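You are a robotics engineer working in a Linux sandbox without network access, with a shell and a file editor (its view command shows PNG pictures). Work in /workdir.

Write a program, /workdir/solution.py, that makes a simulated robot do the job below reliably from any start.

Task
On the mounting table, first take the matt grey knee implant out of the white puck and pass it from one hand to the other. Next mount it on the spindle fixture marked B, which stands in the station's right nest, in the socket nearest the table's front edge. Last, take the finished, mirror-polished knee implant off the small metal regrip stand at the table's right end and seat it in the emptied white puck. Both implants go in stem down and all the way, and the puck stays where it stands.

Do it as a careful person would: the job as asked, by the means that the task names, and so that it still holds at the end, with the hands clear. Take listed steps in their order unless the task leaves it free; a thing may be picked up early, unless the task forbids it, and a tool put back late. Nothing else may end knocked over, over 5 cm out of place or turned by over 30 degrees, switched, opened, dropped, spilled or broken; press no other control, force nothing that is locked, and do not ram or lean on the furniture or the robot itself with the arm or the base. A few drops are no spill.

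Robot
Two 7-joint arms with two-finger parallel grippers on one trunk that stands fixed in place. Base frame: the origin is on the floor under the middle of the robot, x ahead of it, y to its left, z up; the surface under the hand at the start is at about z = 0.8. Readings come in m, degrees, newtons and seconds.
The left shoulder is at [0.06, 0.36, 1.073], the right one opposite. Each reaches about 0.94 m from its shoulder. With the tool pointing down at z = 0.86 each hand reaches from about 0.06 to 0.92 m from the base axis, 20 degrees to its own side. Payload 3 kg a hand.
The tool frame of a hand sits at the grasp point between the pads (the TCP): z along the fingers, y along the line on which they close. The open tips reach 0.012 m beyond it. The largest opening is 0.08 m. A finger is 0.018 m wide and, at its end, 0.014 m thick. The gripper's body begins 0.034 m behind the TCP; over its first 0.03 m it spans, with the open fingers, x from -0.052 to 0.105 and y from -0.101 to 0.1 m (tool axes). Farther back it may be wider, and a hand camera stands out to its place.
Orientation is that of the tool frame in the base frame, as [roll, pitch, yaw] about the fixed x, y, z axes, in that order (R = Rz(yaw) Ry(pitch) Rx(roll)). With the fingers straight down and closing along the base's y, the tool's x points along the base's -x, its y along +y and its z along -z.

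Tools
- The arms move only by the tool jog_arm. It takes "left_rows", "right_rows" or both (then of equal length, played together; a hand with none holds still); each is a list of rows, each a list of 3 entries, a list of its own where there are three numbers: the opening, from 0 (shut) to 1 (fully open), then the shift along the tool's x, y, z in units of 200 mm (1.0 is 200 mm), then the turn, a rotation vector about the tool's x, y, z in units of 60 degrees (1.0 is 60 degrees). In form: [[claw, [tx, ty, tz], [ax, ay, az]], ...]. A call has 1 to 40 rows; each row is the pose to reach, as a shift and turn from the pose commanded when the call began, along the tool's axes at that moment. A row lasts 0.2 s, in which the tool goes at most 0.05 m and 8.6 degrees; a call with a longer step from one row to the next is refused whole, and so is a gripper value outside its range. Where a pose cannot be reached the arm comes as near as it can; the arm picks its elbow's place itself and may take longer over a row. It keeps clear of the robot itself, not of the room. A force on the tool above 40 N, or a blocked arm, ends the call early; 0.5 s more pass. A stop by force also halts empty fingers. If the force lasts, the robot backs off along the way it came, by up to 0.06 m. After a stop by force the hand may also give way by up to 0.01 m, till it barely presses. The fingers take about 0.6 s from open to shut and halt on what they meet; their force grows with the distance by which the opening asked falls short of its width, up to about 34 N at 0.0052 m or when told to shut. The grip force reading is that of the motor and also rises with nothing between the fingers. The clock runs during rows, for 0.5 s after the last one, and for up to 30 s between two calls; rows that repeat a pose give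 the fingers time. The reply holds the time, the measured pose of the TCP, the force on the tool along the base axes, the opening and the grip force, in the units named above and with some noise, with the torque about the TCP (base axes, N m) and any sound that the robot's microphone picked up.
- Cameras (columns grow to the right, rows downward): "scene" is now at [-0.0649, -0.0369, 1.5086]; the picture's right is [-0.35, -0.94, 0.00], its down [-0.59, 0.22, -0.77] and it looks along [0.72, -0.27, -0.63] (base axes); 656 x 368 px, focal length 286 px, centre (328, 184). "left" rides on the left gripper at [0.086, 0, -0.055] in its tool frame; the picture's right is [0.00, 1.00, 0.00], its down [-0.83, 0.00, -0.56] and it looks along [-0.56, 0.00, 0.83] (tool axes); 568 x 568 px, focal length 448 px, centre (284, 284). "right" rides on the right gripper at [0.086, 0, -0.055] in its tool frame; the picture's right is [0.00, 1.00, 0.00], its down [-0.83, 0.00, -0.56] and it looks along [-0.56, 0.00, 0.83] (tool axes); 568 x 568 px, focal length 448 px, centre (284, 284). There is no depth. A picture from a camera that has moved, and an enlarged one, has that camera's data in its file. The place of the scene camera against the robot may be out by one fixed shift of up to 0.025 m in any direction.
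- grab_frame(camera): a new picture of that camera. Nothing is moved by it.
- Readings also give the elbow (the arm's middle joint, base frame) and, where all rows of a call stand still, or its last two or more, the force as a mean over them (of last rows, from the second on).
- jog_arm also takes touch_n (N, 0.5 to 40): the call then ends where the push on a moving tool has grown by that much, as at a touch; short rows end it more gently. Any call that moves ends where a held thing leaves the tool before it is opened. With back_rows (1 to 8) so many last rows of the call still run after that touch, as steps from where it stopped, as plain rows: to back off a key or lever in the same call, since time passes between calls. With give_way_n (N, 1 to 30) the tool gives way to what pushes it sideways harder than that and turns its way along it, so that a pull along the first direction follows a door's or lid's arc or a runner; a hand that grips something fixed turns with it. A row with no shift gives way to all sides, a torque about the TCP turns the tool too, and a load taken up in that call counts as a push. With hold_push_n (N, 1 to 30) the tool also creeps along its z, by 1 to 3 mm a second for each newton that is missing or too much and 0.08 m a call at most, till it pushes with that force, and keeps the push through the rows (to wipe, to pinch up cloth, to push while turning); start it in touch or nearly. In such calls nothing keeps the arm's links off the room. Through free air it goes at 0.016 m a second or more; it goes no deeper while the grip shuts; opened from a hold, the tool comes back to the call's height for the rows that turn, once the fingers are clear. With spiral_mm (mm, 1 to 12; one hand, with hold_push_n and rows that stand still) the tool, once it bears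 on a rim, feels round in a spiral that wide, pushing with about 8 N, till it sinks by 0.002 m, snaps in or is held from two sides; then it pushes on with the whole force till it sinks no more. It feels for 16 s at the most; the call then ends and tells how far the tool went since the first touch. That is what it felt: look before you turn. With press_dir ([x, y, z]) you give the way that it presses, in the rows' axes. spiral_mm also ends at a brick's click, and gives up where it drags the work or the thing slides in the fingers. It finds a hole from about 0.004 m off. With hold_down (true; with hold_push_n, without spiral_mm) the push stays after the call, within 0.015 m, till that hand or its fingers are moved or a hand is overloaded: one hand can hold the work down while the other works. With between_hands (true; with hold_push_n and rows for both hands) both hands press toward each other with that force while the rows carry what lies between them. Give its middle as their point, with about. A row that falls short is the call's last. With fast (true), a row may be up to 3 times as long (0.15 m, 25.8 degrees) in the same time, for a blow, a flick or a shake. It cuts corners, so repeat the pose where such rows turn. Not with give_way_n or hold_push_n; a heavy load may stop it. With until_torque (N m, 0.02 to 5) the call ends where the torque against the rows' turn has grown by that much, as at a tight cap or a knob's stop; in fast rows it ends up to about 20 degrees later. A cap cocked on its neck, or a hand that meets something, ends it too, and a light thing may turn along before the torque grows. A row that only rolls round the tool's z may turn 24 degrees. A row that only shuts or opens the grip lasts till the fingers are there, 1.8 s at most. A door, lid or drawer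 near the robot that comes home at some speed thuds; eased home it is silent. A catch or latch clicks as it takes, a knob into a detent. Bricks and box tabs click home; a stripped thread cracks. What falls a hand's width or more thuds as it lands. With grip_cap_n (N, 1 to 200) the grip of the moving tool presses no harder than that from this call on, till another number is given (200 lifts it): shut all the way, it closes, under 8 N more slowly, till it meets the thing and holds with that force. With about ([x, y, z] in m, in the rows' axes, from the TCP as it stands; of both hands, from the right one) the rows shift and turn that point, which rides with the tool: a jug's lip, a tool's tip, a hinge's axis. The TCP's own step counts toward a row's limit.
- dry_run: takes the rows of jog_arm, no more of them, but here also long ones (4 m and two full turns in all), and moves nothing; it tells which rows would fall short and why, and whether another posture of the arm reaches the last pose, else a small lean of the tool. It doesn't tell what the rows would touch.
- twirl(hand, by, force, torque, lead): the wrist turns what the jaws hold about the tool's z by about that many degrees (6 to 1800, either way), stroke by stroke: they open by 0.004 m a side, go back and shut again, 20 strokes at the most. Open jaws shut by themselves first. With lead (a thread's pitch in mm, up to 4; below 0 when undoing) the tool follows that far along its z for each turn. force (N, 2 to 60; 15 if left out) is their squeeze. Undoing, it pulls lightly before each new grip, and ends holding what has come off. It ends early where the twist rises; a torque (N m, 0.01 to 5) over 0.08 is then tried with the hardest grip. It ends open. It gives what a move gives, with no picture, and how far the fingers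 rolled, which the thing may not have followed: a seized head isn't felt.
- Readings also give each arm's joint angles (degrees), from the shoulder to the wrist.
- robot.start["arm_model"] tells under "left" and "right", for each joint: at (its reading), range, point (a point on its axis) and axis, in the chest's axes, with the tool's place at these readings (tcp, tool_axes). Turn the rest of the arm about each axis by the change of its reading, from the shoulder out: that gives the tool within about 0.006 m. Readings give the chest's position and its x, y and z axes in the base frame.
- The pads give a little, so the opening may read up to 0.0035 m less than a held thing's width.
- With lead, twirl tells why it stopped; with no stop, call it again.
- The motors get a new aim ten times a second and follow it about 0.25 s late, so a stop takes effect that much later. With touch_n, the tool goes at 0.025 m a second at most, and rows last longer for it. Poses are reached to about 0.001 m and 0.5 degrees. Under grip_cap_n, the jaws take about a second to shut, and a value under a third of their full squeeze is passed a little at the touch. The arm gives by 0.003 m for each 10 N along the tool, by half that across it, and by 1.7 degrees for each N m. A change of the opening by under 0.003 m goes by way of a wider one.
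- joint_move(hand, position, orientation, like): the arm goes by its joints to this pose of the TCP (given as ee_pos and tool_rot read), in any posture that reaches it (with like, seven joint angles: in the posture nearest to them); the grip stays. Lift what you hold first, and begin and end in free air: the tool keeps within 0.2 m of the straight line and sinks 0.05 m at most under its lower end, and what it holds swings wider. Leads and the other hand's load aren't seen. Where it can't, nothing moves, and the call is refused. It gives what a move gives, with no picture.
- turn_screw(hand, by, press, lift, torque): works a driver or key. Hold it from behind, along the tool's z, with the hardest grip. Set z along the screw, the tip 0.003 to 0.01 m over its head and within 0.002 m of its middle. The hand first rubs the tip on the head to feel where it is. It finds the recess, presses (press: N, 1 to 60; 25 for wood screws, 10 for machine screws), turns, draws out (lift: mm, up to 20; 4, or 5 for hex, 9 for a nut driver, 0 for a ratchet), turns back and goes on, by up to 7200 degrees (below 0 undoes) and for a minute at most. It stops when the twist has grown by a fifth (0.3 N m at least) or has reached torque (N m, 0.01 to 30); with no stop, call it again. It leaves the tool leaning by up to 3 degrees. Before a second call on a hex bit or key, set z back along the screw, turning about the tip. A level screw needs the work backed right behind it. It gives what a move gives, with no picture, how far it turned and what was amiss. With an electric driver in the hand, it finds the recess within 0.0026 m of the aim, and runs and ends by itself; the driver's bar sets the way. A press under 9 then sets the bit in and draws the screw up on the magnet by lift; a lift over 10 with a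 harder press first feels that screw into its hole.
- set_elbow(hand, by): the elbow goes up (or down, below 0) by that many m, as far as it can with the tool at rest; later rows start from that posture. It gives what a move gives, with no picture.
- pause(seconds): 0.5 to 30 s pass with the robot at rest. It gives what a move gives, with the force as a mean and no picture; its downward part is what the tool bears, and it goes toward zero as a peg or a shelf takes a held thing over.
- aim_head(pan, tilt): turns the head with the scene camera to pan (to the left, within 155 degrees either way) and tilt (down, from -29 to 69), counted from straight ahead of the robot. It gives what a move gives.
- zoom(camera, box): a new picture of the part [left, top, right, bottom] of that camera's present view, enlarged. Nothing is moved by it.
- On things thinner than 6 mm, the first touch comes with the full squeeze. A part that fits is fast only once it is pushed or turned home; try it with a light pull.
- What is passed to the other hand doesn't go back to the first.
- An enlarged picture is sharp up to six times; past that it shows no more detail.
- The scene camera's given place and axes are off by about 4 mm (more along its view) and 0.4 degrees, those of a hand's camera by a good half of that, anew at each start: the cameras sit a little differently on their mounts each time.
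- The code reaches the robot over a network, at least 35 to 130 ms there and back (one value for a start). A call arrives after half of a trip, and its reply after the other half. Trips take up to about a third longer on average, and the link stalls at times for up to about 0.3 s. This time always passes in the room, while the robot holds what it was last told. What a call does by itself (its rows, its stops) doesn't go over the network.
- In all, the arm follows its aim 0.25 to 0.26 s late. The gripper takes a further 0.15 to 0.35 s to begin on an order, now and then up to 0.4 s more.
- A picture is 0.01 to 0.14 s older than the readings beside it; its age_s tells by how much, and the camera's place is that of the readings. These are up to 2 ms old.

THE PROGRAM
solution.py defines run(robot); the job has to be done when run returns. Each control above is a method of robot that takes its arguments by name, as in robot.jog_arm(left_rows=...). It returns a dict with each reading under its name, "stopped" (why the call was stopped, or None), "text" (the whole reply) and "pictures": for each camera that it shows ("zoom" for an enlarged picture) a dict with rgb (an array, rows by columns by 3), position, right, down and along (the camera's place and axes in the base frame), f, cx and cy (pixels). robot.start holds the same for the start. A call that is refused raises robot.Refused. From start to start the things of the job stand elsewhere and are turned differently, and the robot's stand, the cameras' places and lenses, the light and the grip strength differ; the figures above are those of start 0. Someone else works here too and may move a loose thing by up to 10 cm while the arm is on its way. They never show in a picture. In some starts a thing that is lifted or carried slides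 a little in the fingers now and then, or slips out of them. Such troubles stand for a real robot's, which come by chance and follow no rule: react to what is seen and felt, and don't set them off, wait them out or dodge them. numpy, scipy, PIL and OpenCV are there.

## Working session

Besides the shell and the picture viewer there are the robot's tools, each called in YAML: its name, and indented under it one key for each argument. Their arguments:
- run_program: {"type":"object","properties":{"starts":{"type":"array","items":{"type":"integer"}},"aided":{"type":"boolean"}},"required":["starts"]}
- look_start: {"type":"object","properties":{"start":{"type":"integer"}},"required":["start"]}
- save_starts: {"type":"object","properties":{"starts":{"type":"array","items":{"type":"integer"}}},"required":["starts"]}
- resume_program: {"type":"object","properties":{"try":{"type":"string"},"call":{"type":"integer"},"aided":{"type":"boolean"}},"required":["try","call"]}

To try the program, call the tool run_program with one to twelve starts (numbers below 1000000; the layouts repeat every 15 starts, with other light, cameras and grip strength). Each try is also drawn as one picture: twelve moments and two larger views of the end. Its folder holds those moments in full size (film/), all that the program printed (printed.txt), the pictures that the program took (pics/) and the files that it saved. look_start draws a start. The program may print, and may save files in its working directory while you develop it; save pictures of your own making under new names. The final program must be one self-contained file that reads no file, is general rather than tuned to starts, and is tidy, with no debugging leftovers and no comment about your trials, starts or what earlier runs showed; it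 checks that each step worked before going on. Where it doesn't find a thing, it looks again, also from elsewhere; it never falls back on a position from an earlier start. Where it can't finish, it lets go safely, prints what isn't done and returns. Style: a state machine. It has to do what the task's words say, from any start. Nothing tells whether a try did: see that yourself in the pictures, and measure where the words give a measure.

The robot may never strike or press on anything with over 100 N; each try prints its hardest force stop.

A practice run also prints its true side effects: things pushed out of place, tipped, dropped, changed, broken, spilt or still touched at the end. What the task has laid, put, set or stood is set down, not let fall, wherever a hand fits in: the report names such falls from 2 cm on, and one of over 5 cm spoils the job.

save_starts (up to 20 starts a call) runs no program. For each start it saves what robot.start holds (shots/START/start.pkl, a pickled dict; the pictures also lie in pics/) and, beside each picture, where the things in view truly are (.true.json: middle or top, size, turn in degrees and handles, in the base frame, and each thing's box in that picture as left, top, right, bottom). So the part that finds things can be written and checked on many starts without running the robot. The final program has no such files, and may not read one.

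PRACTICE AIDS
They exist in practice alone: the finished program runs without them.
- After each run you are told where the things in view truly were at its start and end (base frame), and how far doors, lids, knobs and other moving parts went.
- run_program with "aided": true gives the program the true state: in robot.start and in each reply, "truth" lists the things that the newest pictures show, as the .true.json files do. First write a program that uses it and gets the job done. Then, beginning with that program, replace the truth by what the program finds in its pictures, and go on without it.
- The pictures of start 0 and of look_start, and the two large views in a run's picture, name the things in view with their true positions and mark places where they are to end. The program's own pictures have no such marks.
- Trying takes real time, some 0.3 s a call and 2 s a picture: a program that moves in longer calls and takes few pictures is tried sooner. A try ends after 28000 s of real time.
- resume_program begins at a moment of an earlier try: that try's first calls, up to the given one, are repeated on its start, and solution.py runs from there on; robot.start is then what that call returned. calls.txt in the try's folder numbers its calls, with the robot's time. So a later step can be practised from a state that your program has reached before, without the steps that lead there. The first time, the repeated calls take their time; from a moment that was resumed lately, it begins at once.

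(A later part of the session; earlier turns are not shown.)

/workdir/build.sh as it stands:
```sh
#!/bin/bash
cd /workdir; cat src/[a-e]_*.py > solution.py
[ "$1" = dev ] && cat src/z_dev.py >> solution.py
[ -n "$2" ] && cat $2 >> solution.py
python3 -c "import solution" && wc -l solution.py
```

```bash
cd /workdir && cat src/c_vision.py
```

```text
# ------------------------------------------------------------------ vision

Fit = namedtuple("Fit", "pose score")


class View:
    """A picture, the pose of its camera (axes: right, down, along) and its edges."""

    def __init__(self, picture, offset=(0, 0, 0)):
        axes = np.column_stack([picture[k] for k in ("right", "down", "along")])
        axes = Rotation.from_matrix(axes).as_matrix()
        self.camera = Pose(np.array(picture["position"]) + axes @ offset, axes)
        self.f = picture["f"]
        self.centre = np.array([picture["cx"], picture["cy"]]) - 0.5
        grey = np.sqrt(np.asarray(picture["rgb"], np.float32).mean(2) + 8)
        self.size = np.array(grey.shape[::-1])
        smooth = cv2.GaussianBlur(grey, (0, 0), 0.9)
        gx, gy = (cv2.Scharr(smooth, cv2.CV_32F, *d) / 32 for d in ((1, 0), (0, 1)))
        steep = np.hypot(gx, gy) + 1e-9
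        gx, gy = gx / steep, gy / steep
        u, v = np.meshgrid(*(np.arange(n, dtype=np.float32) for n in self.size))
        ahead, behind = (cv2.remap(steep, u + s * gx, v + s * gy, cv2.INTER_LINEAR) for s in (1, -1))
        faint = 0.04 + 1.5 * np.percentile(steep, 30)
        weight = (steep >= ahead) * (steep > behind) * steep ** 2 / (steep ** 2 + faint ** 2)
        # Directions are kept with doubled angles: an edge counts whichever side is the brighter.
        self.edges = np.dstack([weight * (gx * gx - gy * gy), weight * 2 * gx * gy]).astype(np.float32)
        self.fields = {}

    def field(self, blur):
        """The edges, spread over some pixels; 1 on a clean edge."""
        level = round(2 * np.log2(max(blur, 1.0)))
        if level not in self.fields:
            blur = 2 ** (level / 2)
            field = cv2.GaussianBlur(self.edges, (0, 0), blur) * np.float32(2.5 * blur)
            self.fields[level] = field / (1 + np.sum(field ** 2, 2, keepdims=True) ** 2 / 2) ** 0.25
        return self.fields[level]

    def project(self, points):
        p = self.camera.local(points)
        return self.centre + self.f * p[..., :2] / np.maximum(p[..., 2:], 0.01)

    def shows(self, points, margin=0):
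        uv = self.project(points)
        return np.all((uv > margin) & (uv < self.size - 1 - margin), -1)

    def agreement(self, points, along, blur):
        """How well edges (candidates x points x 3) lie on the picture's; blur is in metres."""
        middle = points[len(points) // 2]
        du, dv = unit(self.project(middle + along * MM) - self.project(middle)).T
        distance = np.linalg.norm(middle.mean(0) - self.camera.p)
        found = cv2.remap(self.field(blur * self.f / distance), self.project(points).astype(np.float32),
                          None, cv2.INTER_LINEAR)
        return found.reshape(len(points), -1) @ np.column_stack([dv * dv - du * du, -2 * du * dv]).ravel()


def scan(model, views, middle, reach, step, yaws=(0,), keep=6):
    """The best upright places of a model on a level grid round a middle."""
    tile = 0.3 * min(np.linalg.norm(view.camera.p - middle) for view in views)
    count = int(np.ceil(2 * reach / tile))
    ticks = np.array_split(np.arange(-reach, reach + step / 2, step), count)
    found = []
    for xs in ticks:
        for ys in ticks:
            shifts = np.stack(np.meshgrid(xs, ys, [0]), -1).reshape(-1, 3)
            centre = shifts.mean(0)
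            for yaw in yaws:
                pose = upright(middle + centre, yaw)
                score = np.zeros(len(shifts))
                for view in views:
                    points, along = model.edges(pose, view.camera.p)
                    few = slice(None, None, 1 + len(points) // 120)
                    moved = pose.place(points[few]) + (shifts - centre)[:, None]
                    score += view.agreement(moved, along[few] @ pose.R.T, step / 2) / moved.shape[1]
                found += [(score[i], middle + shifts[i], yaw) for i in np.argsort(-score)[:8]]
    best = []
    for _, p, yaw in sorted(found, key=lambda f: -f[0]):
        if not any(np.linalg.norm(p - b.p) < 3 * step and abs(wrap(yaw - b.yaw)) < 25 for b in best):
            best.append(upright(p, yaw))
        if len(best) == keep:
            break
    return best


def refine(model, views, pose, shift, spin, screens=(), blur=None, rounds=12):
    """Fit a model near a pose by sampling ever more narrowly.

    shift and spin are the expected errors along and about the model's own axes.
    """
    random = np.random.default_rng(0)
    prior = np.r_[shift, spin].astype(float)
    mean, spread = np.zeros(6), np.diag(prior ** 2)
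    blur = blur or 0.5 * max(shift)

    def varied(changes):
        rotations = turn(changes[:, 3:])
        places = changes[:, :3] + model.middle - rotations @ model.middle
        return pose.place(places), pose.R @ rotations

    def rate(changes, outlines, width):
        places, rotations = varied(changes)
        total = np.zeros(len(changes))
        for view, points, along in outlines:
            moved = points @ rotations.transpose(0, 2, 1) + places[:, None]
            total += view.agreement(moved, along, width) / max(len(points), 30)
        return total / len(views)

    for i in range(rounds):
        if i % 4 == 0:
            now = Pose(*(v[0] for v in varied(mean[None])))
            outlines = []
            for view in views:
                points, along = model.edges(now, view.camera.p, screens)
                seen = view.shows(now.place(points), 3)
                if seen.any():
                    outlines.append((view, points[seen], along[seen] @ now.R.T))
        changes = random.multivariate_normal(mean, spread, 150, method="eigh")
        stray = np.sum((changes / (prior + 1e-9)) ** 2, 1)
        best = changes[np.argsort(0.002 * stray - rate(changes, outlines, blur * 0.75 ** i))[:20]]
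        spread = 0.35 * spread + 0.65 * (best - mean).T @ (best - mean) / len(best)
        mean = best.mean(0)
    return Fit(Pose(*(v[0] for v in varied(mean[None]))), float(rate(mean[None], outlines, 0)[0]))


def search(model, views, middle, reach, step, yaws=(0,), rise=0.0, spin=0.0, screens=(), keep=6):
    """Fits of an upright model round a middle, the best first; rise is the doubt about its height."""
    fits = [refine(model, views, pose, (step, step, rise), (0, 0, spin), screens, step / 2)
            for pose in scan(model, views, middle, reach, step, yaws, keep)]
    return sorted(fits, key=lambda fit: -fit.score)
```

```bash
cd /workdir && cat src/d_robot.py
```

```text
# ------------------------------------------------------------------ robot

class Trouble(Exception):
    """A step did not work."""


class Lost(Trouble):
    """A hand no longer holds its load."""


def require(condition, complaint):
    if not condition:
        raise Trouble(complaint)


class Rig:
    """The robot and its newest readings."""

    def __init__(self, robot):
        self.robot = robot
        self.readings = dict(robot.start)

    def call(self, control, **arguments):
        try:
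            reply = getattr(self.robot, control)(**arguments)
        except self.robot.Refused as refusal:
            raise Trouble(f"{control} was refused: {refusal}") from None
        self.readings.update(reply)
        return reply

    def picture(self, camera):
        return self.call("grab_frame", camera=camera)["pictures"][camera]

    def look_round(self, pan, tilt):
        self.call("aim_head", pan=pan, tilt=tilt)
        return View(self.picture("scene"))


class Hand:
    """One arm with its gripper and camera."""

    FULL_OPENING = 0.08
    SHOULDER = {"left": (0.06, 0.36, 1.073), "right": (0.06, -0.36, 1.073)}

    def __init__(self, rig, side):
        self.rig, self.side = rig, side
        self.opening = self.FULL_OPENING
        self.plain = View(rig.readings["pictures"][side])
        self.mount = self.pose.inverse() @ self.plain.camera
        self.offset = np.zeros(3)
        self.load = None

    def read(self, name):
        return self.rig.readings[f"{self.side}_{name}"]

    @property
    def pose(self):
        axes = Rotation.from_euler("xyz", self.read("tool_rot"), degrees=True).as_matrix()
        return Pose(np.array(self.read("ee_pos")), axes)

    @property
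    def gap(self):
        return self.read("finger_gap")

    # Seeing

    def calibrate(self):
        """Find where the camera really sits, from its picture of the open pads."""
        view = View(self.rig.picture(self.side))
        fit = refine(pads(self.gap), [view], self.pose, [4 * MM] * 3, (0, 0, 0), rounds=16)
        require(fit.score > 0.4, f"the {self.side} camera does not show its pads clearly")
        self.offset = view.camera.R.T @ (self.pose.p - fit.pose.p)

    def look(self, target=None, size=None):
        """A new view; with a target, an enlarged one that spans that size there."""
        if target is None:
            return View(self.rig.picture(self.side), self.offset)
        point = (self.pose @ self.mount).local(target)
        half = min(self.plain.f * size / point[2], self.plain.size.min()) / 2
        middle = np.clip(self.plain.centre + self.plain.f * point[:2] / point[2], half, self.plain.size - half)
        reply = self.rig.call("zoom", camera=self.side, box=np.r_[middle - half, middle + half].tolist())
        return View(reply["pictures"]["zoom"], self.offset)

    def viewpoint(self, target, azimuth, tilt, distance):
        """The pose in which the camera looks straight at a target."""
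        axes = tool_axes(azimuth, tilt)
        return Pose(target - axes @ (self.mount.p + distance * self.mount.R[:, 2]), axes)

    # Moving

    def jog(self, poses, **options):
        here = self.pose.inverse()
        steps = [here @ pose for pose in poses]
        rows = [[self.opening / self.FULL_OPENING, (s.p / 0.2).tolist(), (turn_of(s.R) / 60).tolist()] for s in steps]
        return self.rig.call("jog_arm", **{f"{self.side}_rows": rows}, **options)["stopped"]

    def follow(self, way, step=0.04, touch=None):
        """Go through some poses in straight lines. With a touch force: tell whether it got through."""
        poses, last = [], self.pose
        for goal in way:
            spin = turn_of(last.R.T @ goal.R)
            count = int(1 + max(np.linalg.norm(goal.p - last.p) / step, np.linalg.norm(spin) / 7))
            shares = np.arange(1, count + 1) / count
            poses += [Pose(last.p + t * (goal.p - last.p), last.R @ turn(t * spin)) for t in shares]
            last = goal
        for i in range(0, len(poses), 38):
            part = poses[i:i + 38]
            stopped = self.jog(part + part[-1:] * 2, **({"touch_n": touch} if touch else {}))
            if stopped and touch:
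                return False
            require(not stopped, f"the {self.side} hand was stopped: {stopped}")
            distance, angle = gap_between(self.pose, part[-1])
            require(distance < 10 * MM and angle < 4, f"the {self.side} hand fell short of its aim")
        return True

    def centre(self, goal):
        """Take out what error a move has left."""
        for _ in range(3):
            miss = self.pose.p - goal.p
            if np.hypot(*miss[:2]) < 0.8 * MM and abs(miss[2]) < 1.5 * MM:
                break
            self.follow([goal], 0.01)

    def shift(self, by, step=0.02, touch=None):
        return self.follow([self.pose.shifted(by)], step, touch)

    def bearing(self, pose):
        return azimuth_of(pose.p - self.SHOULDER[self.side])

    def winding(self, pose):
        """How far the wrist is wound in a pose: 0 to 360, with its stops some 16 from either end."""
        return (azimuth_of(pose.R[:, 1]) + 45 - self.bearing(pose)) % 360

    def fly(self, goal, height=0.0):
        """Go to a pose, not below a height on the way, turning the way that the wrist can go."""
        start = self.pose
        a, b = (pose.shifted(UP * max(0.0, height - pose.p[2])) for pose in (start, goal))
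        sweep = self.winding(b) + self.bearing(b) - self.winding(a) - self.bearing(a)
        rest = turn_of(a.R.T @ turn(-sweep * UP) @ b.R)
        shares = np.linspace(0, 1, 2 + int(abs(sweep) / 90))
        over = [Pose(a.p + t * (b.p - a.p), turn(t * sweep * UP) @ a.R @ turn(t * rest)) for t in shares]
        self.follow(over + [goal])

    def repose(self, goal, joints):
        """Go to a pose by the joints, in the posture nearest to the given one."""
        angles = Rotation.from_matrix(goal.R).as_euler("xyz", degrees=True)
        reply = self.rig.call("joint_move", hand=self.side, position=goal.p.tolist(),
                              orientation=angles.tolist(), like=list(joints))
        require(not reply["stopped"], f"the {self.side} arm was stopped: {reply['stopped']}")
        self.follow([goal])

    # Holding; the load is the held implant's pose in the tool frame.

    def grip(self, opening, force=None):
        self.opening = opening
        self.jog([self.pose], **({"grip_cap_n": force} if force else {}))

    def release(self):
        self.grip(self.FULL_OPENING)
        self.load = None

    @property
    def holding(self):
        return self.load is not None and self.gap > 5 * MM

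    def held_poses(self, what):
        """Where the load should be, and where it would be had it swung between the pads."""
        if not self.holding:
            self.release()
            raise Lost(f"{what} has left the fingers")
        return [self.pose @ Pose(np.zeros(3), turn([0, angle, 0])) @ self.load for angle in (0, -14, 14, -28, 28)]

    def carrying(self, tip, azimuth, tilts):
        """The pose that holds the load upright, with its tip at a place, within a range of tilts."""
        stem = self.load.R[:, 2]
        axes = tool_axes(azimuth, np.clip(np.degrees(np.arctan2(-stem[0], -stem[2])), *tilts))
        return Pose(tip - axes @ self.load.p, axes)
```

```bash
cd /workdir && cat src/e_job.py
```

```text
# ------------------------------------------------------------------ the job

# Where to search: the middle of a level square, at the height of the thing's origin, and its reach.
STATION_AREA = np.array([0.85, 0.0, 1.03]), 0.3
PUCK_AREA = np.array([0.55, -0.3, 0.82]), 0.3
STAND_AREA = np.array([0.65, -0.65, 0.99]), 0.25
HEAD_AIMS = (-15, 38), (-30, 42), (-2, 34), (-20, 30)
ALL_YAWS = range(0, 360, 15)

# The least share of a model's outline that has to show: for faint things, in general, and close up.
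FAINT_FIT, GOOD_FIT, CLOSE_FIT = 0.24, 0.3, 0.38

PARKING = {"left": Pose(np.array([0.35, 0.42, 1.25]), tool_axes(180)),
           "right": Pose(np.array([0.42, -0.45, 1.3]), tool_axes(180))}
TRAVEL_HEIGHT = 1.18

# The hook: heights of the TCP over the stem's tip, the openings round the implant, and the squeeze.
HOOK_ENTRY, HOOK_HANG = 58 * MM, 63 * MM
HOOK_WIDE, HOOK_LOOSE, HOOK_FORCE = 74 * MM, 48 * MM, 6

# The stem grip: height of the TCP over the stem's tip and the hand's tilt.
STEM_HOLD, STEM_TILT = 27 * MM, 85

# Joint angles of the left arm, with its hand level and with its hand down.
LEVEL_POSTURE = 110, 45, -75, 118, -130, 25, -178
DOWN_POSTURE = 20, -20, 0, 120, 0, 80, 20


def confirm(model, views, guesses, shift, spin, what, screens=(), least=GOOD_FIT):
    """The exact pose of a thing that should be near one of some poses; shift is in mm.

    A fit far from the first guess counts only if it is clearly better than the near one.
    """
    near, *others = (refine(model, views, guess, np.multiply(shift, k * MM), np.multiply(spin, k), screens, rounds=16)
                     for guess, k in [(guesses[0], 0.35)] + [(guess, 1) for guess in guesses])
    far = max(others, key=lambda fit: fit.score)
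    fit = far if far.score > near.score + 0.025 else near
    require(fit.score > least, f"{what} is not seen where it was expected")
    return fit.pose


def best_of(fits, what, least=GOOD_FIT):
    require(fits and fits[0].score > least, f"{what} was not found")
    return fits[0].pose


class Job:
    """A state machine: each state is a method that returns the next one."""

    ATTEMPTS = 4

    def __init__(self, robot):
        self.rig = Rig(robot)
        self.left, self.right = Hand(self.rig, "left"), Hand(self.rig, "right")
        self.fixture = self.socket = self.puck = self.stand = self.implant = None
        self.attempt = 0
        self.undone = ["passing the matt implant to the other hand", "mounting the matt implant on fixture B",
                       "seating the polished implant in the puck"]

    def run(self):
        # After trouble a state is tried again, unless another one is named here.
        after = {Trouble: {self.hook_matt: self.find_matt, self.hook_polished: self.find_polished,
                           self.insert_matt: self.bring_matt, self.insert_polished: self.bring_polished},
                 Lost: {self.hand_over: self.find_matt, self.bring_polished: self.find_polished,
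                        self.bring_matt: self.give_up, self.insert_matt: self.check_matt,
                        self.insert_polished: self.check_polished}}
        failures = Counter()
        state = self.prepare
        while state:
            self.attempt = failures[state]
            try:
                state = state()
            except Trouble as trouble:
                print(f"{state.__name__}: {trouble}")
                failures[state] += 1
                if failures[state] < self.ATTEMPTS:
                    state = after[type(trouble)].get(state, state)
                else:
                    state = None if state in (self.give_up, self.finish) else self.give_up
        print("Not done: " + "; ".join(self.undone) if self.undone else "The job is done.")

    # Finding things

    def stow(self, hand):
        hand.fly(PARKING[hand.side].shifted(np.array([-0.02, 0, 0.02]) * self.attempt), TRAVEL_HEIGHT)

    def overview(self):
        """A view of the whole table, with the right hand out of the way."""
        self.stow(self.right)
        return [self.rig.look_round(*HEAD_AIMS[self.attempt])]

    def close_views(self, target, azimuths, tilt, distance, size=None):
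        """Views of a target by the right hand, from somewhat different sides at each attempt."""
        views = []
        for azimuth in azimuths:
            pose = self.right.viewpoint(target, azimuth - 9 * self.attempt, tilt, distance)
            self.right.fly(pose, 0 if views else min(self.right.pose.p[2], TRAVEL_HEIGHT))
            views.append(self.right.look(target, size) if size else self.right.look())
        return views

    def puck_views(self, puck):
        return self.close_views(puck.p + 0.03 * UP, (275, 345), 5, 0.28)

    def prepare(self):
        for hand in (self.left, self.right):
            self.stow(hand)
            hand.calibrate()
        return self.find_fixture

    def find_fixture(self):
        fits = search(STATION, self.overview(), *STATION_AREA, 0.012, rise=0.005, spin=3)
        rough = best_of(fits, "the station")
        rivals = [fit.score for fit in fits if np.linalg.norm(fit.pose.p - rough.p) > 0.1]
        require(fits[0].score > 1.15 * max(rivals, default=0), "the station's two nests can't be told apart")
        views = self.close_views(rough.place(SOCKETS[0]), (205, 252), 30, 0.32, 0.24)
        fits = search(FIXTURE, views, rough.p, 0.05, 0.003, range(-60, 60, 8), rise=0.004, spin=4)
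        self.fixture = best_of(fits, "fixture B")
        self.socket = upright(min(self.fixture.place(SOCKETS), key=lambda p: p[0]))
        return self.ready_left

    def find_matt(self):
        fits = search(FULL_PUCK, self.overview(), *PUCK_AREA, 0.008, ALL_YAWS[::3], rise=0.005, spin=15)
        rough = best_of(fits, "the puck with the matt implant")
        views = self.puck_views(rough)
        self.puck = best_of(search(PUCK, views, rough.p, 0.13, 0.004, rise=0.004), "the puck")
        fits = search(IMPLANT, views, self.puck.p, 0.006, 0.003, ALL_YAWS, rise=0.002, spin=8,
                      screens=[(PUCK, self.puck)])
        self.implant = best_of(fits, "the matt implant")
        return self.hook_matt

    def find_polished(self):
        fits = search(STAND, self.overview(), *STAND_AREA, 0.008, rise=0.005, spin=3)
        rough = best_of(fits, "the regrip stand")
        views = self.close_views(rough.p + 0.02 * UP, (215, 160, 105), 15, 0.26)
        fits = search(STAND, views, rough.p, 0.05, 0.004, rise=0.004, spin=3)
        self.stand = best_of(fits, "the regrip stand", FAINT_FIT)
        fits = search(IMPLANT, views, self.stand.place([-0.02, 0, 0]), 0.06, 0.003, ALL_YAWS,
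                      rise=0.003, spin=8, screens=[(STAND, self.stand)], keep=10)
        self.implant = best_of(fits, "the polished implant")
        return self.hook_polished

    # Picking up with the right hand

    def hook_pose(self, implant, height):
        """The right hand across the implant, its camera on the notch's side if the wrist allows."""
        poses = [Pose(implant.place(HOOK_ENTRY * UP) + height * UP, tool_axes(implant.yaw + side))
                 for side in (90, -90)]
        return poses[0] if abs(self.right.winding(poses[0]) - 180) < 152 else poses[1]

    def hook(self, holder, what):
        """Take the implant out of its holder, so that it hangs on the pads."""
        hand, screens = self.right, [holder]
        hand.opening = HOOK_WIDE
        hand.fly(self.hook_pose(self.implant, 0.06), self.implant.p[2] + 0.19)
        implant = confirm(IMPLANT, [hand.look()], [self.implant], (3, 3, 0.5), (1, 1, 3), what, screens, CLOSE_FIT)
        try:
            hand.follow([self.hook_pose(implant, 0.04)])
            require(hand.follow([self.hook_pose(implant, 0)], 0.005, touch=5),
                    f"the fingers touched something on the way to {what}")
            implant = confirm(IMPLANT, [hand.look()], [implant], (2, 2, 0.5), (1, 1, 2), what, screens, CLOSE_FIT)
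            hand.centre(self.hook_pose(implant, 0))
            hand.grip(HOOK_LOOSE)
            hand.shift(0.01 * UP, 0.003)
            hand.grip(0.0, HOOK_FORCE)
            require(36 * MM < hand.gap < 52 * MM, f"the fingers did not close round {what}")
        except Trouble:
            hand.grip(HOOK_WIDE)
            hand.shift(0.07 * UP)
            raise
        hand.load = hand.pose.inverse() @ upright(hand.pose.p - HOOK_HANG * UP, implant.yaw)
        hand.shift(0.05 * UP, 0.01)

    def hanging(self, view, what, screens=()):
        """Measure how the implant hangs in the right hand."""
        hand = self.right
        implant = confirm(IMPLANT, [view], hand.held_poses(what), (1, 2, 2), (5, 1.5, 2), what, screens)
        hand.load = hand.pose.inverse() @ implant
        return implant

    def hook_matt(self):
        self.hook((PUCK, self.puck), "the matt implant")
        return self.hand_over

    def hook_polished(self):
        self.hook((STAND, self.stand), "the polished implant")
        return self.bring_polished

    # Letting a stem into a socket

    def feed(self, hand, measure, over):
        """Get the stem's tip in; over(height) is the hand's pose for the tip over the socket's floor.

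        The arm's scatter is about as large as the stem's play, and a push on the rim would lever the
        implant over. So the tip comes down very lightly, and at a touch it is lifted and aimed anew.
        """
        for n in range(14):
            aside = 0.12 * MM * n * heading(137 * n)
            hand.follow([over(SOCKET_DEPTH + 6 * MM)], 0.01)
            measure()
            way = [over(SOCKET_DEPTH + height * MM).shifted(aside) for height in (3.5, -4.5)]
            if hand.follow(way, 0.5 * MM, touch=1.5):
                return
        hand.shift(0.015 * UP, 0.01)
        raise Trouble("the stem does not find the socket")

    def seated(self, holder):
        """Poses that the implant may have taken in a holder after it was let go."""
        return [upright(holder.p, self.implant.yaw + by) for by in (0, -15, 15)]

    # Passing the matt implant on and mounting it

    @property
    def front(self):
        """The azimuth from which the left hand comes to the socket."""
        return float(np.clip(172 + 120 * self.socket.p[1], 160, 185))

    def stem_pose(self, tip, back=0.0):
        return Pose(tip + STEM_HOLD * UP + (2 * MM + back) * heading(self.front), tool_axes(self.front, STEM_TILT))

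    @property
    def meeting(self):
        """Where the stem's tip is at the handover."""
        return self.socket.p + 0.17 * heading(self.front)

    @property
    def offer(self):
        return Pose(self.meeting + HOOK_HANG * UP, tool_axes(self.front + 180))

    @property
    def waiting(self):
        return self.stem_pose(self.meeting + 0.06 * heading(self.front - 90), back=0.09)

    def ready_left(self):
        """The left arm swings into its posture while nothing is near it."""
        self.stow(self.right)
        self.left.repose(self.waiting, LEVEL_POSTURE)
        return self.find_matt

    def hand_over(self):
        right = self.right
        if gap_between(right.pose, self.offer)[0] > 0.01:
            right.fly(self.offer.shifted([0, -0.18, 0]), self.offer.p[2])
            right.follow([self.offer])
        self.take_stem(self.hanging(right.look(), "the matt implant"))
        right.release()
        del self.undone[0]
        return self.clear_right

    def take_stem(self, implant):
        hand = self.left
        tip = implant.place(STEM_HOLD * UP) - STEM_HOLD * UP
        try:
            hand.opening = 0.04
            hand.follow([self.stem_pose(tip, back=0.09), self.stem_pose(tip, back=0.045)])
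            require(hand.follow([self.stem_pose(tip)], 0.005, touch=4), "the left fingers touched something")
            hand.centre(self.stem_pose(tip))
            hand.grip(0.0)
            require(8 * MM < hand.gap < 15 * MM, "the left fingers did not close on the stem")
        except Trouble:
            hand.grip(0.04)
            hand.follow([self.stem_pose(tip, back=0.09)])
            raise
        hand.load = hand.pose.inverse() @ implant

    def clear_right(self):
        self.right.follow([self.offer.shifted(0.055 * UP)], 0.02)
        self.right.follow([self.offer.shifted([-0.02, -0.2, 0.08])])
        return self.watch_socket

    def watch_socket(self):
        """The right hand turns, then leans out to see the socket from the side."""
        hand, azimuth = self.right, self.front + 84 - 6 * self.attempt
        hand.fly(Pose(self.offer.p + [-0.02, -0.2, 0.08], tool_axes(azimuth)))
        hand.follow([hand.viewpoint(self.socket.p + 0.04 * UP, azimuth, 37, 0.3)])
        return self.bring_matt

    def see_matt(self, guesses, shift, spin):
        """Measure the matt implant and the socket in the same views of both hands' cameras."""
        views = [self.left.look(), self.right.look(guesses[0].p + 0.025 * UP, 0.16)]
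        fingers = [(FINGERS, self.left.pose)] if self.left.holding else []
        implant = confirm(IMPLANT, views, guesses, shift, spin, "the matt implant",
                          [(FIXTURE, self.fixture)] + fingers)
        self.socket = confirm(SOCKET, views, [self.socket], (1, 1, 0.7), (0, 0, 0), "the socket",
                              [(IMPLANT, implant)] + fingers, FAINT_FIT)
        return implant

    def see_held_matt(self):
        hand = self.left
        implant = self.implant = self.see_matt(hand.held_poses("the matt implant"), (2, 4, 4), (6, 1.5, 5))
        hand.load = hand.pose.inverse() @ implant
        return implant

    def over_socket(self, height, back=0.0):
        return self.left.carrying(self.socket.p + height * UP + back * heading(self.front), self.front, (75, 92))

    def bring_matt(self):
        hand = self.left
        near = self.over_socket(SOCKET_DEPTH + 16 * MM, back=0.01)
        hand.follow([Pose(np.r_[hand.pose.p[:2], near.p[2]], hand.pose.R), near], 0.03)
        self.see_held_matt()
        return self.insert_matt

    def insert_matt(self):
        """The stem goes in until the fingers are just over the rim, and slides down the rest."""
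        hand = self.left
        self.feed(hand, self.see_held_matt, self.over_socket)
        free_length = (hand.pose.p - hand.pose.place(hand.load.p))[2] - 12 * MM
        hand.follow([self.over_socket(max(SOCKET_DEPTH - free_length, 2 * MM))], 0.003, touch=6)
        miss = self.see_held_matt().p - self.socket.p
        require(np.hypot(*miss[:2]) < 3 * MM and miss[2] < SOCKET_DEPTH - 7 * MM, "the stem did not enter the socket")
        hand.release()
        return self.check_matt

    def check_matt(self):
        self.left.follow([self.stem_pose(self.socket.p + 0.01 * UP, back=0.07 + 0.01 * self.attempt)], 0.015)
        implant = self.see_matt(self.seated(self.socket), (2, 2, 4), (3, 3, 6))
        require(np.linalg.norm(implant.p - self.socket.p) < 3 * MM, "the matt implant is not all the way in")
        del self.undone[0]
        return self.clear_left

    def clear_left(self):
        self.left.follow([self.stem_pose(self.meeting), self.waiting])
        return self.find_polished

    # Seating the polished implant

    def over_puck(self, height):
        return self.right.carrying(self.puck.p + height * UP, 120, (-20, 20))

    def see_held_polished(self):
        view = self.right.look()
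        implant = self.implant = self.hanging(view, "the polished implant", [(PUCK, self.puck)])
        self.puck = confirm(PUCK, [view], [self.puck], (3, 3, 0), (0, 0, 0), "the puck", [(IMPLANT, implant)])
        return implant

    def bring_polished(self):
        hand = self.right
        aside = ((0, 0), (0.08, 0), (0, -0.06), (0, 0.06))[self.attempt]
        lookout = self.over_puck(0.17).shifted([*aside, 0])
        hand.fly(lookout, TRAVEL_HEIGHT if hand.pose.p[2] > lookout.p[2] + 0.02 else lookout.p[2])
        view = hand.look()
        screens = [(IMPLANT, self.hanging(view, "the polished implant"))]
        self.puck = best_of(search(PUCK, [view], self.puck.p, 0.13, 0.004, screens=screens), "the puck")
        hand.follow([self.over_puck(0.1), self.over_puck(SOCKET_DEPTH + 15 * MM)], 0.03)
        return self.insert_polished

    def insert_polished(self):
        hand = self.right
        self.feed(hand, self.see_held_polished, self.over_puck)
        for _ in range(4):
            hand.follow([self.over_puck(-2 * MM)], 1.5 * MM, touch=2.5)
            miss = self.see_held_polished().p - self.puck.p
            require(np.hypot(*miss[:2]) < 4 * MM and miss[2] < SOCKET_DEPTH - 3 * MM, "the stem did not enter the puck")
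            if miss[2] < 3 * MM:
                break
        hand.release()
        return self.check_polished

    def check_polished(self):
        self.right.follow([Pose(self.puck.p + 0.14 * UP, self.right.pose.R)], 0.015)
        views = self.puck_views(self.puck)
        implant = confirm(IMPLANT, views, self.seated(self.puck), (2, 2, 4), (3, 3, 6),
                          "the polished implant", [(PUCK, self.puck)])
        puck = confirm(PUCK, views, [self.puck], (2, 2, 1), (0, 0, 0), "the puck", [(IMPLANT, implant)])
        require(np.linalg.norm(implant.p - puck.p) < 3 * MM, "the polished implant is not all the way in")
        del self.undone[0]
        return self.finish

    # Ending

    def finish(self):
        self.stow(self.right)

    def give_up(self):
        """Lay what a hand still holds on the bare table in front of the station, and get clear."""
        left, right = self.left, self.right
        if not right.holding:
            right.release()
            self.stow(right)
        if left.pose.R[2, 2] > -0.5:
            left.shift(0.03 * UP if left.holding else 0.05 * heading(self.front))
            left.follow([self.waiting.shifted(0.04 * UP)])
            left.repose(PARKING["left"], DOWN_POSTURE)
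        for hand in (left, right):
            if hand.holding:
                self.lay_down(hand)
                self.stow(hand)

    def lay_down(self, hand):
        spot = np.r_[self.socket.p[:2] + [-0.28, 0], self.puck.p[2] - 0.02]
        axes = tool_axes(270)
        hand.fly(Pose(spot + 0.1 * UP, axes), 1.1)
        if hand is self.left:
            places = [spot + 0.025 * UP]
        else:
            # A hanging implant is tipped over its stem's tip, onto its back.
            back = (hand.pose @ hand.load).yaw - 90
            places = [spot + HOOK_HANG * heading(back, elevation) for elevation in range(90, 25, -10)]
        hand.follow([Pose(p, axes) for p in places], 0.004, touch=10)
        hand.release()


def run(robot):
    Job(robot).run()
```

```bash
cd /workdir && cat src/z_dev.py; cat summ.py; cat resume.py; ls runs | tail -30; python3 summ.py 028
```

```text
# ---- development instrumentation
import builtins, pickle, sys, time
_LOG = open('log.txt', 'w'); _REC = []; _S = {'n': 0, 'truth': {}, 'job': None}
np.set_printoptions(precision=1, suppress=True, linewidth=200)
def _log(*a): builtins.print(*a, file=_LOG, flush=True)
def print(*a): builtins.print(*a); _log('!!', *a)
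_NAMES = {id(v): k for k, v in globals().items() if isinstance(v, Model)}
def _true(name):
    t = _S['truth'].get(name)
    if t is None: return None
    if 'centre' in t and 'implant' in name: return np.array(t['centre']) - [0, 0, .039], t['yaw'], t['tilt']
    if name == 'spindle fixture': return np.array(t['centre']) - [0, 0, .16], t['yaw'] + 90, 0
    return np.array(t['top']), 0, 0
_call = Rig.call
def call(self, control, **k):
    _S['n'] += 1
    r = _call(self, control, **k)
    for t in r.get('truth', []): _S['truth'][t['name']] = t
    for c, p in r.get('pictures', {}).items(): p['id'] = '%03d_%s' % (_S['n'], c)
    if control in ('jog_arm', 'joint_move'):
        h = k.get('hand') or ('left' if 'left_rows' in k else 'right')
        _log('   %d t%.0f %s %s' % (_S['n'], r['clock'], control[:3], h), len(k.get(h + '_rows', [])), r[h + '_ee_pos'], 'g%.1f' % (r[h + '_finger_gap'] * 1000), 'F', r[h + '_wrist_force'],
             'q', np.round(r[h + '_joint angles']).astype(int).tolist(), (r['stopped'] or '')[:90], r.get('heard', ''))
    if control == 'pause': _log('   %d pause' % _S['n'], r['left_mean force'], r['right_mean force'])
    return r
Rig.call = call
_vinit = View.__init__
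def vinit(self, picture, offset=(0, 0, 0)):
    _vinit(self, picture, offset); self.id = picture.get('id'); self.offset = np.array(offset)
View.__init__ = vinit
def _note(kind, model, views, prior, fit, screens, extra, args):
    name = _NAMES.get(id(model), 'pads'); err = ''
    keys = {'IMPLANT': ['matt knee implant', 'polished knee implant'], 'FULL_PUCK': ['matt knee implant'], 'PUCK': ['white puck socket'],
            'FIXTURE': ['spindle fixture'], 'STATION': ['spindle fixture'], 'SOCKET': ['fixture B socket 1']}.get(name, [])
    ts = [t for t in map(_true, keys) if t is not None]; t = None
    if ts and fit:
        t = min(ts, key=lambda t: np.linalg.norm(t[0] - fit.pose.p))
        mine = fit.pose.place([0, 0, .039]) - [0, 0, .039]
        err = 'ERR %s yaw %.1f tilt %.1f/%s' % ((mine - t[0]) * 1000, wrap(fit.pose.yaw - t[1]), fit.pose.lean, t[2])
    _log(kind, name, [v.id for v in views], 'none' if not fit else 'score %.2f p %s yaw %.1f lean %.1f' % (fit.score, fit.pose.p * 1000, fit.pose.yaw, fit.pose.lean), err, extra)
    _REC.append(dict(kind=kind, model=name, views=[(v.id, v.offset) for v in views], prior=tuple(prior), pose=fit and tuple(fit.pose), score=fit and fit.score, args=args,
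                     screens=[(_NAMES[id(m)], tuple(p)) for m, p in screens], true=t, state=_S.get('state')))
    pickle.dump(_REC, open('fits.pkl', 'wb'))
_refine, _search = refine, search
_last = []
def refine(model, views, pose, shift, spin, screens=(), *a, **k):
    fit = _refine(model, views, pose, shift, spin, screens, *a, **k); _last.append(fit)
    if sys._getframe(1).f_code.co_name == 'calibrate': _note('fit', model, views, pose, fit, screens, 'moved %s' % (pose.local(fit.pose.p) * 1000), (shift, spin))
    return fit
_confirm = confirm
def confirm(model, views, guesses, shift, spin, what, screens=(), *a, **k):
    got = None; pose = guesses[0]; _last.clear()
    try:
        got = _confirm(model, views, guesses, shift, spin, what, screens, *a, **k); return got
    finally:
        fit = next((f for f in _last if f.pose is got), max(_last, key=lambda f: f.score))
        _note('fit', model, views, pose, fit, screens, 'moved %s n/f %s' % (pose.local(fit.pose.p) * 1000, ' '.join('%.2f' % f.score for f in _last)), (np.array(shift) * MM, spin))
def search(model, views, middle, *a, **k):
    t = time.process_time(); fits = _search(model, views, middle, *a, **k)
    riv = [f.score for f in fits[1:] if gap_between(f.pose, fits[0].pose)[0] > .03 or gap_between(f.pose, fits[0].pose)[1] > 30]
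    _note('search', model, views, upright(middle), fits[0] if fits else None, k.get('screens', ()), 'rival %.2f %.1fs' % (max(riv, default=0), time.process_time() - t), (a, {x: y for x, y in k.items() if x != 'screens'}))
    return fits
def _wrap(name):
    f = getattr(Job, name)
    def g(self):
        _log('==', name); _S['state'] = name
        return f(self)
    g.__name__ = name; setattr(Job, name, g)
for _n in [n for n, f in vars(Job).items() if callable(f) and f.__code__.co_argcount == 1 and n not in ('run', 'overview', 'see_held_matt', 'see_held_polished')]: _wrap(_n)
import sys,glob,re
for d in sorted(glob.glob('runs/%s*'%sys.argv[1]),key=lambda d:int(d.split('start')[1])):
    L=open(d+'/log.txt').read().split('\n');st=None;o=[]
    for l in L:
        l=re.sub(' +',' ',l)
        if l.startswith('=='): st=l[3:]
        elif l.startswith('!!') and 'is done' not in l: o.append('\n     '+l+'\n    ')
        elif l.startswith(('fit','search')) and 'pads' not in l and 'none' not in l:
            m=re.search(r'ERR \[(.*?)\]',l);e=max(abs(float(x)) for x in m.group(1).split()) if m else None
            r=re.search(r'rival (\S+)',l)
            o.append('%s%s%s%s'%(l.split()[1][:3].lower(),re.search(r'score (\S+)',l).group(1)[1:],'/'+r.group(1)[1:] if r else '','(%.1f)'%e if e and e>1 and 'scene' not in l else ''))
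        elif 'stopped in' in l: o.append('[stop %s]'%l.split()[0])
    print(d[5:],' '.join(o))
# resume.py try state 'python statements' -> tmp/extra.py: goes on from a recorded try with what it had measured
import sys,pickle,numpy as np
run,call,body=sys.argv[1],int(sys.argv[2]),open(sys.argv[3]).read()
R=[r for r in pickle.load(open('runs/%s/fits.pkl'%run,'rb')) if int(r['views'][0][0][:3])<=call and r['pose']]
off={}
for r in R:
    for i,o in r['views']:
        if r['model']!='pads' and i[4:] in('left','right'): off[i[4:]]=list(map(float,o))
last={r['model']:tuple(np.array(x).tolist() for x in r['pose']) for r in R}
open('tmp/extra.py','w').write('''
def run(robot):
    robot.start['pictures']={c:robot.grab_frame(camera=c)['pictures'][c] for c in ('left','right')}
    job=Job(robot);left,right=job.left,job.right
    P={k:Pose(np.array(p),np.array(R)) for k,(p,R) in %r.items()}
    for k,o in %r.items(): getattr(job,k).offset=np.array(o)
    job.puck=P.get('PUCK');job.fixture=P.get('FIXTURE');job.stand=P.get('STAND');job.implant=P.get('IMPLANT')
    job.socket=P.get('SOCKET') or (job.fixture and upright(min(job.fixture.place(SOCKETS), key=lambda p: p[0])))
'''%(last,off)+''.join('    '+l+'\n' for l in body.split('\n')))
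018_start4
019_start0
019_start1
019_start11
019_start2
019_start9
020_start0
021_start0
022_start0
022_start7
022_start8
022_start9
023_start0
024_start0
025_start0
026_start0
026_start7
026_start8
026_start9
027_start1
027_start2
027_start3
027_start4
027_start5
027_start6
028_start10
028_start11
028_start12
028_start13
028_start14
028_start10 sta.49/.31 fix.45/.19 ful.51/.37 puc.44/.09 imp.65/.51 imp.69 imp.56 imp.59 imp.46 soc.35 imp.46 soc.37 imp.47 soc.38 imp.46 soc.40 sta.46/.14 sta.34/.12 imp.51/.34 imp.58 imp.51 [stop 75] imp.58 puc.60/.10 imp.58 puc.60 [stop 83] imp.56 puc.63 imp.56 puc.61(1.1)
028_start11 sta.50/.37 fix.49/.18 ful.50/.35 puc.50/.13 imp.61/.44 imp.65 imp.60 imp.64 imp.47 soc.45 imp.53 soc.47 imp.49 soc.43 imp.45 soc.48 sta.53/.15 sta.37/.13 imp.53/.33 imp.63 imp.55 imp.62 puc.56/.31 imp.58 puc.61 [stop 82] imp.54(1.6) puc.62 imp.59 puc.64
028_start12 sta.48/.15 fix.52/.20 ful.60/.44 puc.48/.11(1.2) imp.62/.41 imp.65 imp.57 imp.64 imp.37 soc.38 imp.49 soc.42 imp.43 soc.51 imp.44 soc.46 sta.54/.21 sta.40/.15 imp.48/.31 imp.60 imp.56 imp.62 puc.67/.18(1.2) imp.59 puc.59(1.2) [stop 82] imp.61 puc.60(1.2) imp.60 puc.64(1.2)
028_start13 sta.47/.37 fix.48/.30 ful.48/.34 puc.49/.11 imp.61/.44 imp.67(1.1) imp.64 imp.64 imp.48(1.1) soc.47 imp.55 soc.46 [stop 51] imp.51 soc.44 [stop 55] imp.54 soc.42 imp.47 soc.47(1.1) imp.45 soc.47 sta.45/.16 sta.40/.17 imp.46/.31 imp.60 imp.56 imp.62 puc.67/.13 imp.63 puc.56 [stop 94] imp.56 puc.61 imp.54(1.5) puc.68
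028_start14 sta.49/.33 fix.51/.20 ful.49/.35 puc.47/.09 imp.67/.46 imp.68 imp.62 imp.64 imp.47 soc.38 imp.53(1.1) soc.40 [stop 50] imp.51 soc.40 [stop 54] imp.49 soc.40 [stop 58] imp.54 soc.38 [stop 62] imp.52(1.3) soc.41 [stop 66] imp.55 soc.43 imp.49 soc.49(1.2) imp.39 soc.44(1.2) sta.49/.19 sta.39/.18 imp.51/.33 imp.62 imp.56 imp.62 puc.67/.16 imp.60 puc.61 [stop 103] imp.61 puc.59 [stop 107] imp.59 puc.61 imp.55 puc.70
```

```bash
cd /workdir && ./build.sh dev
```

```text
1087 solution.py
```

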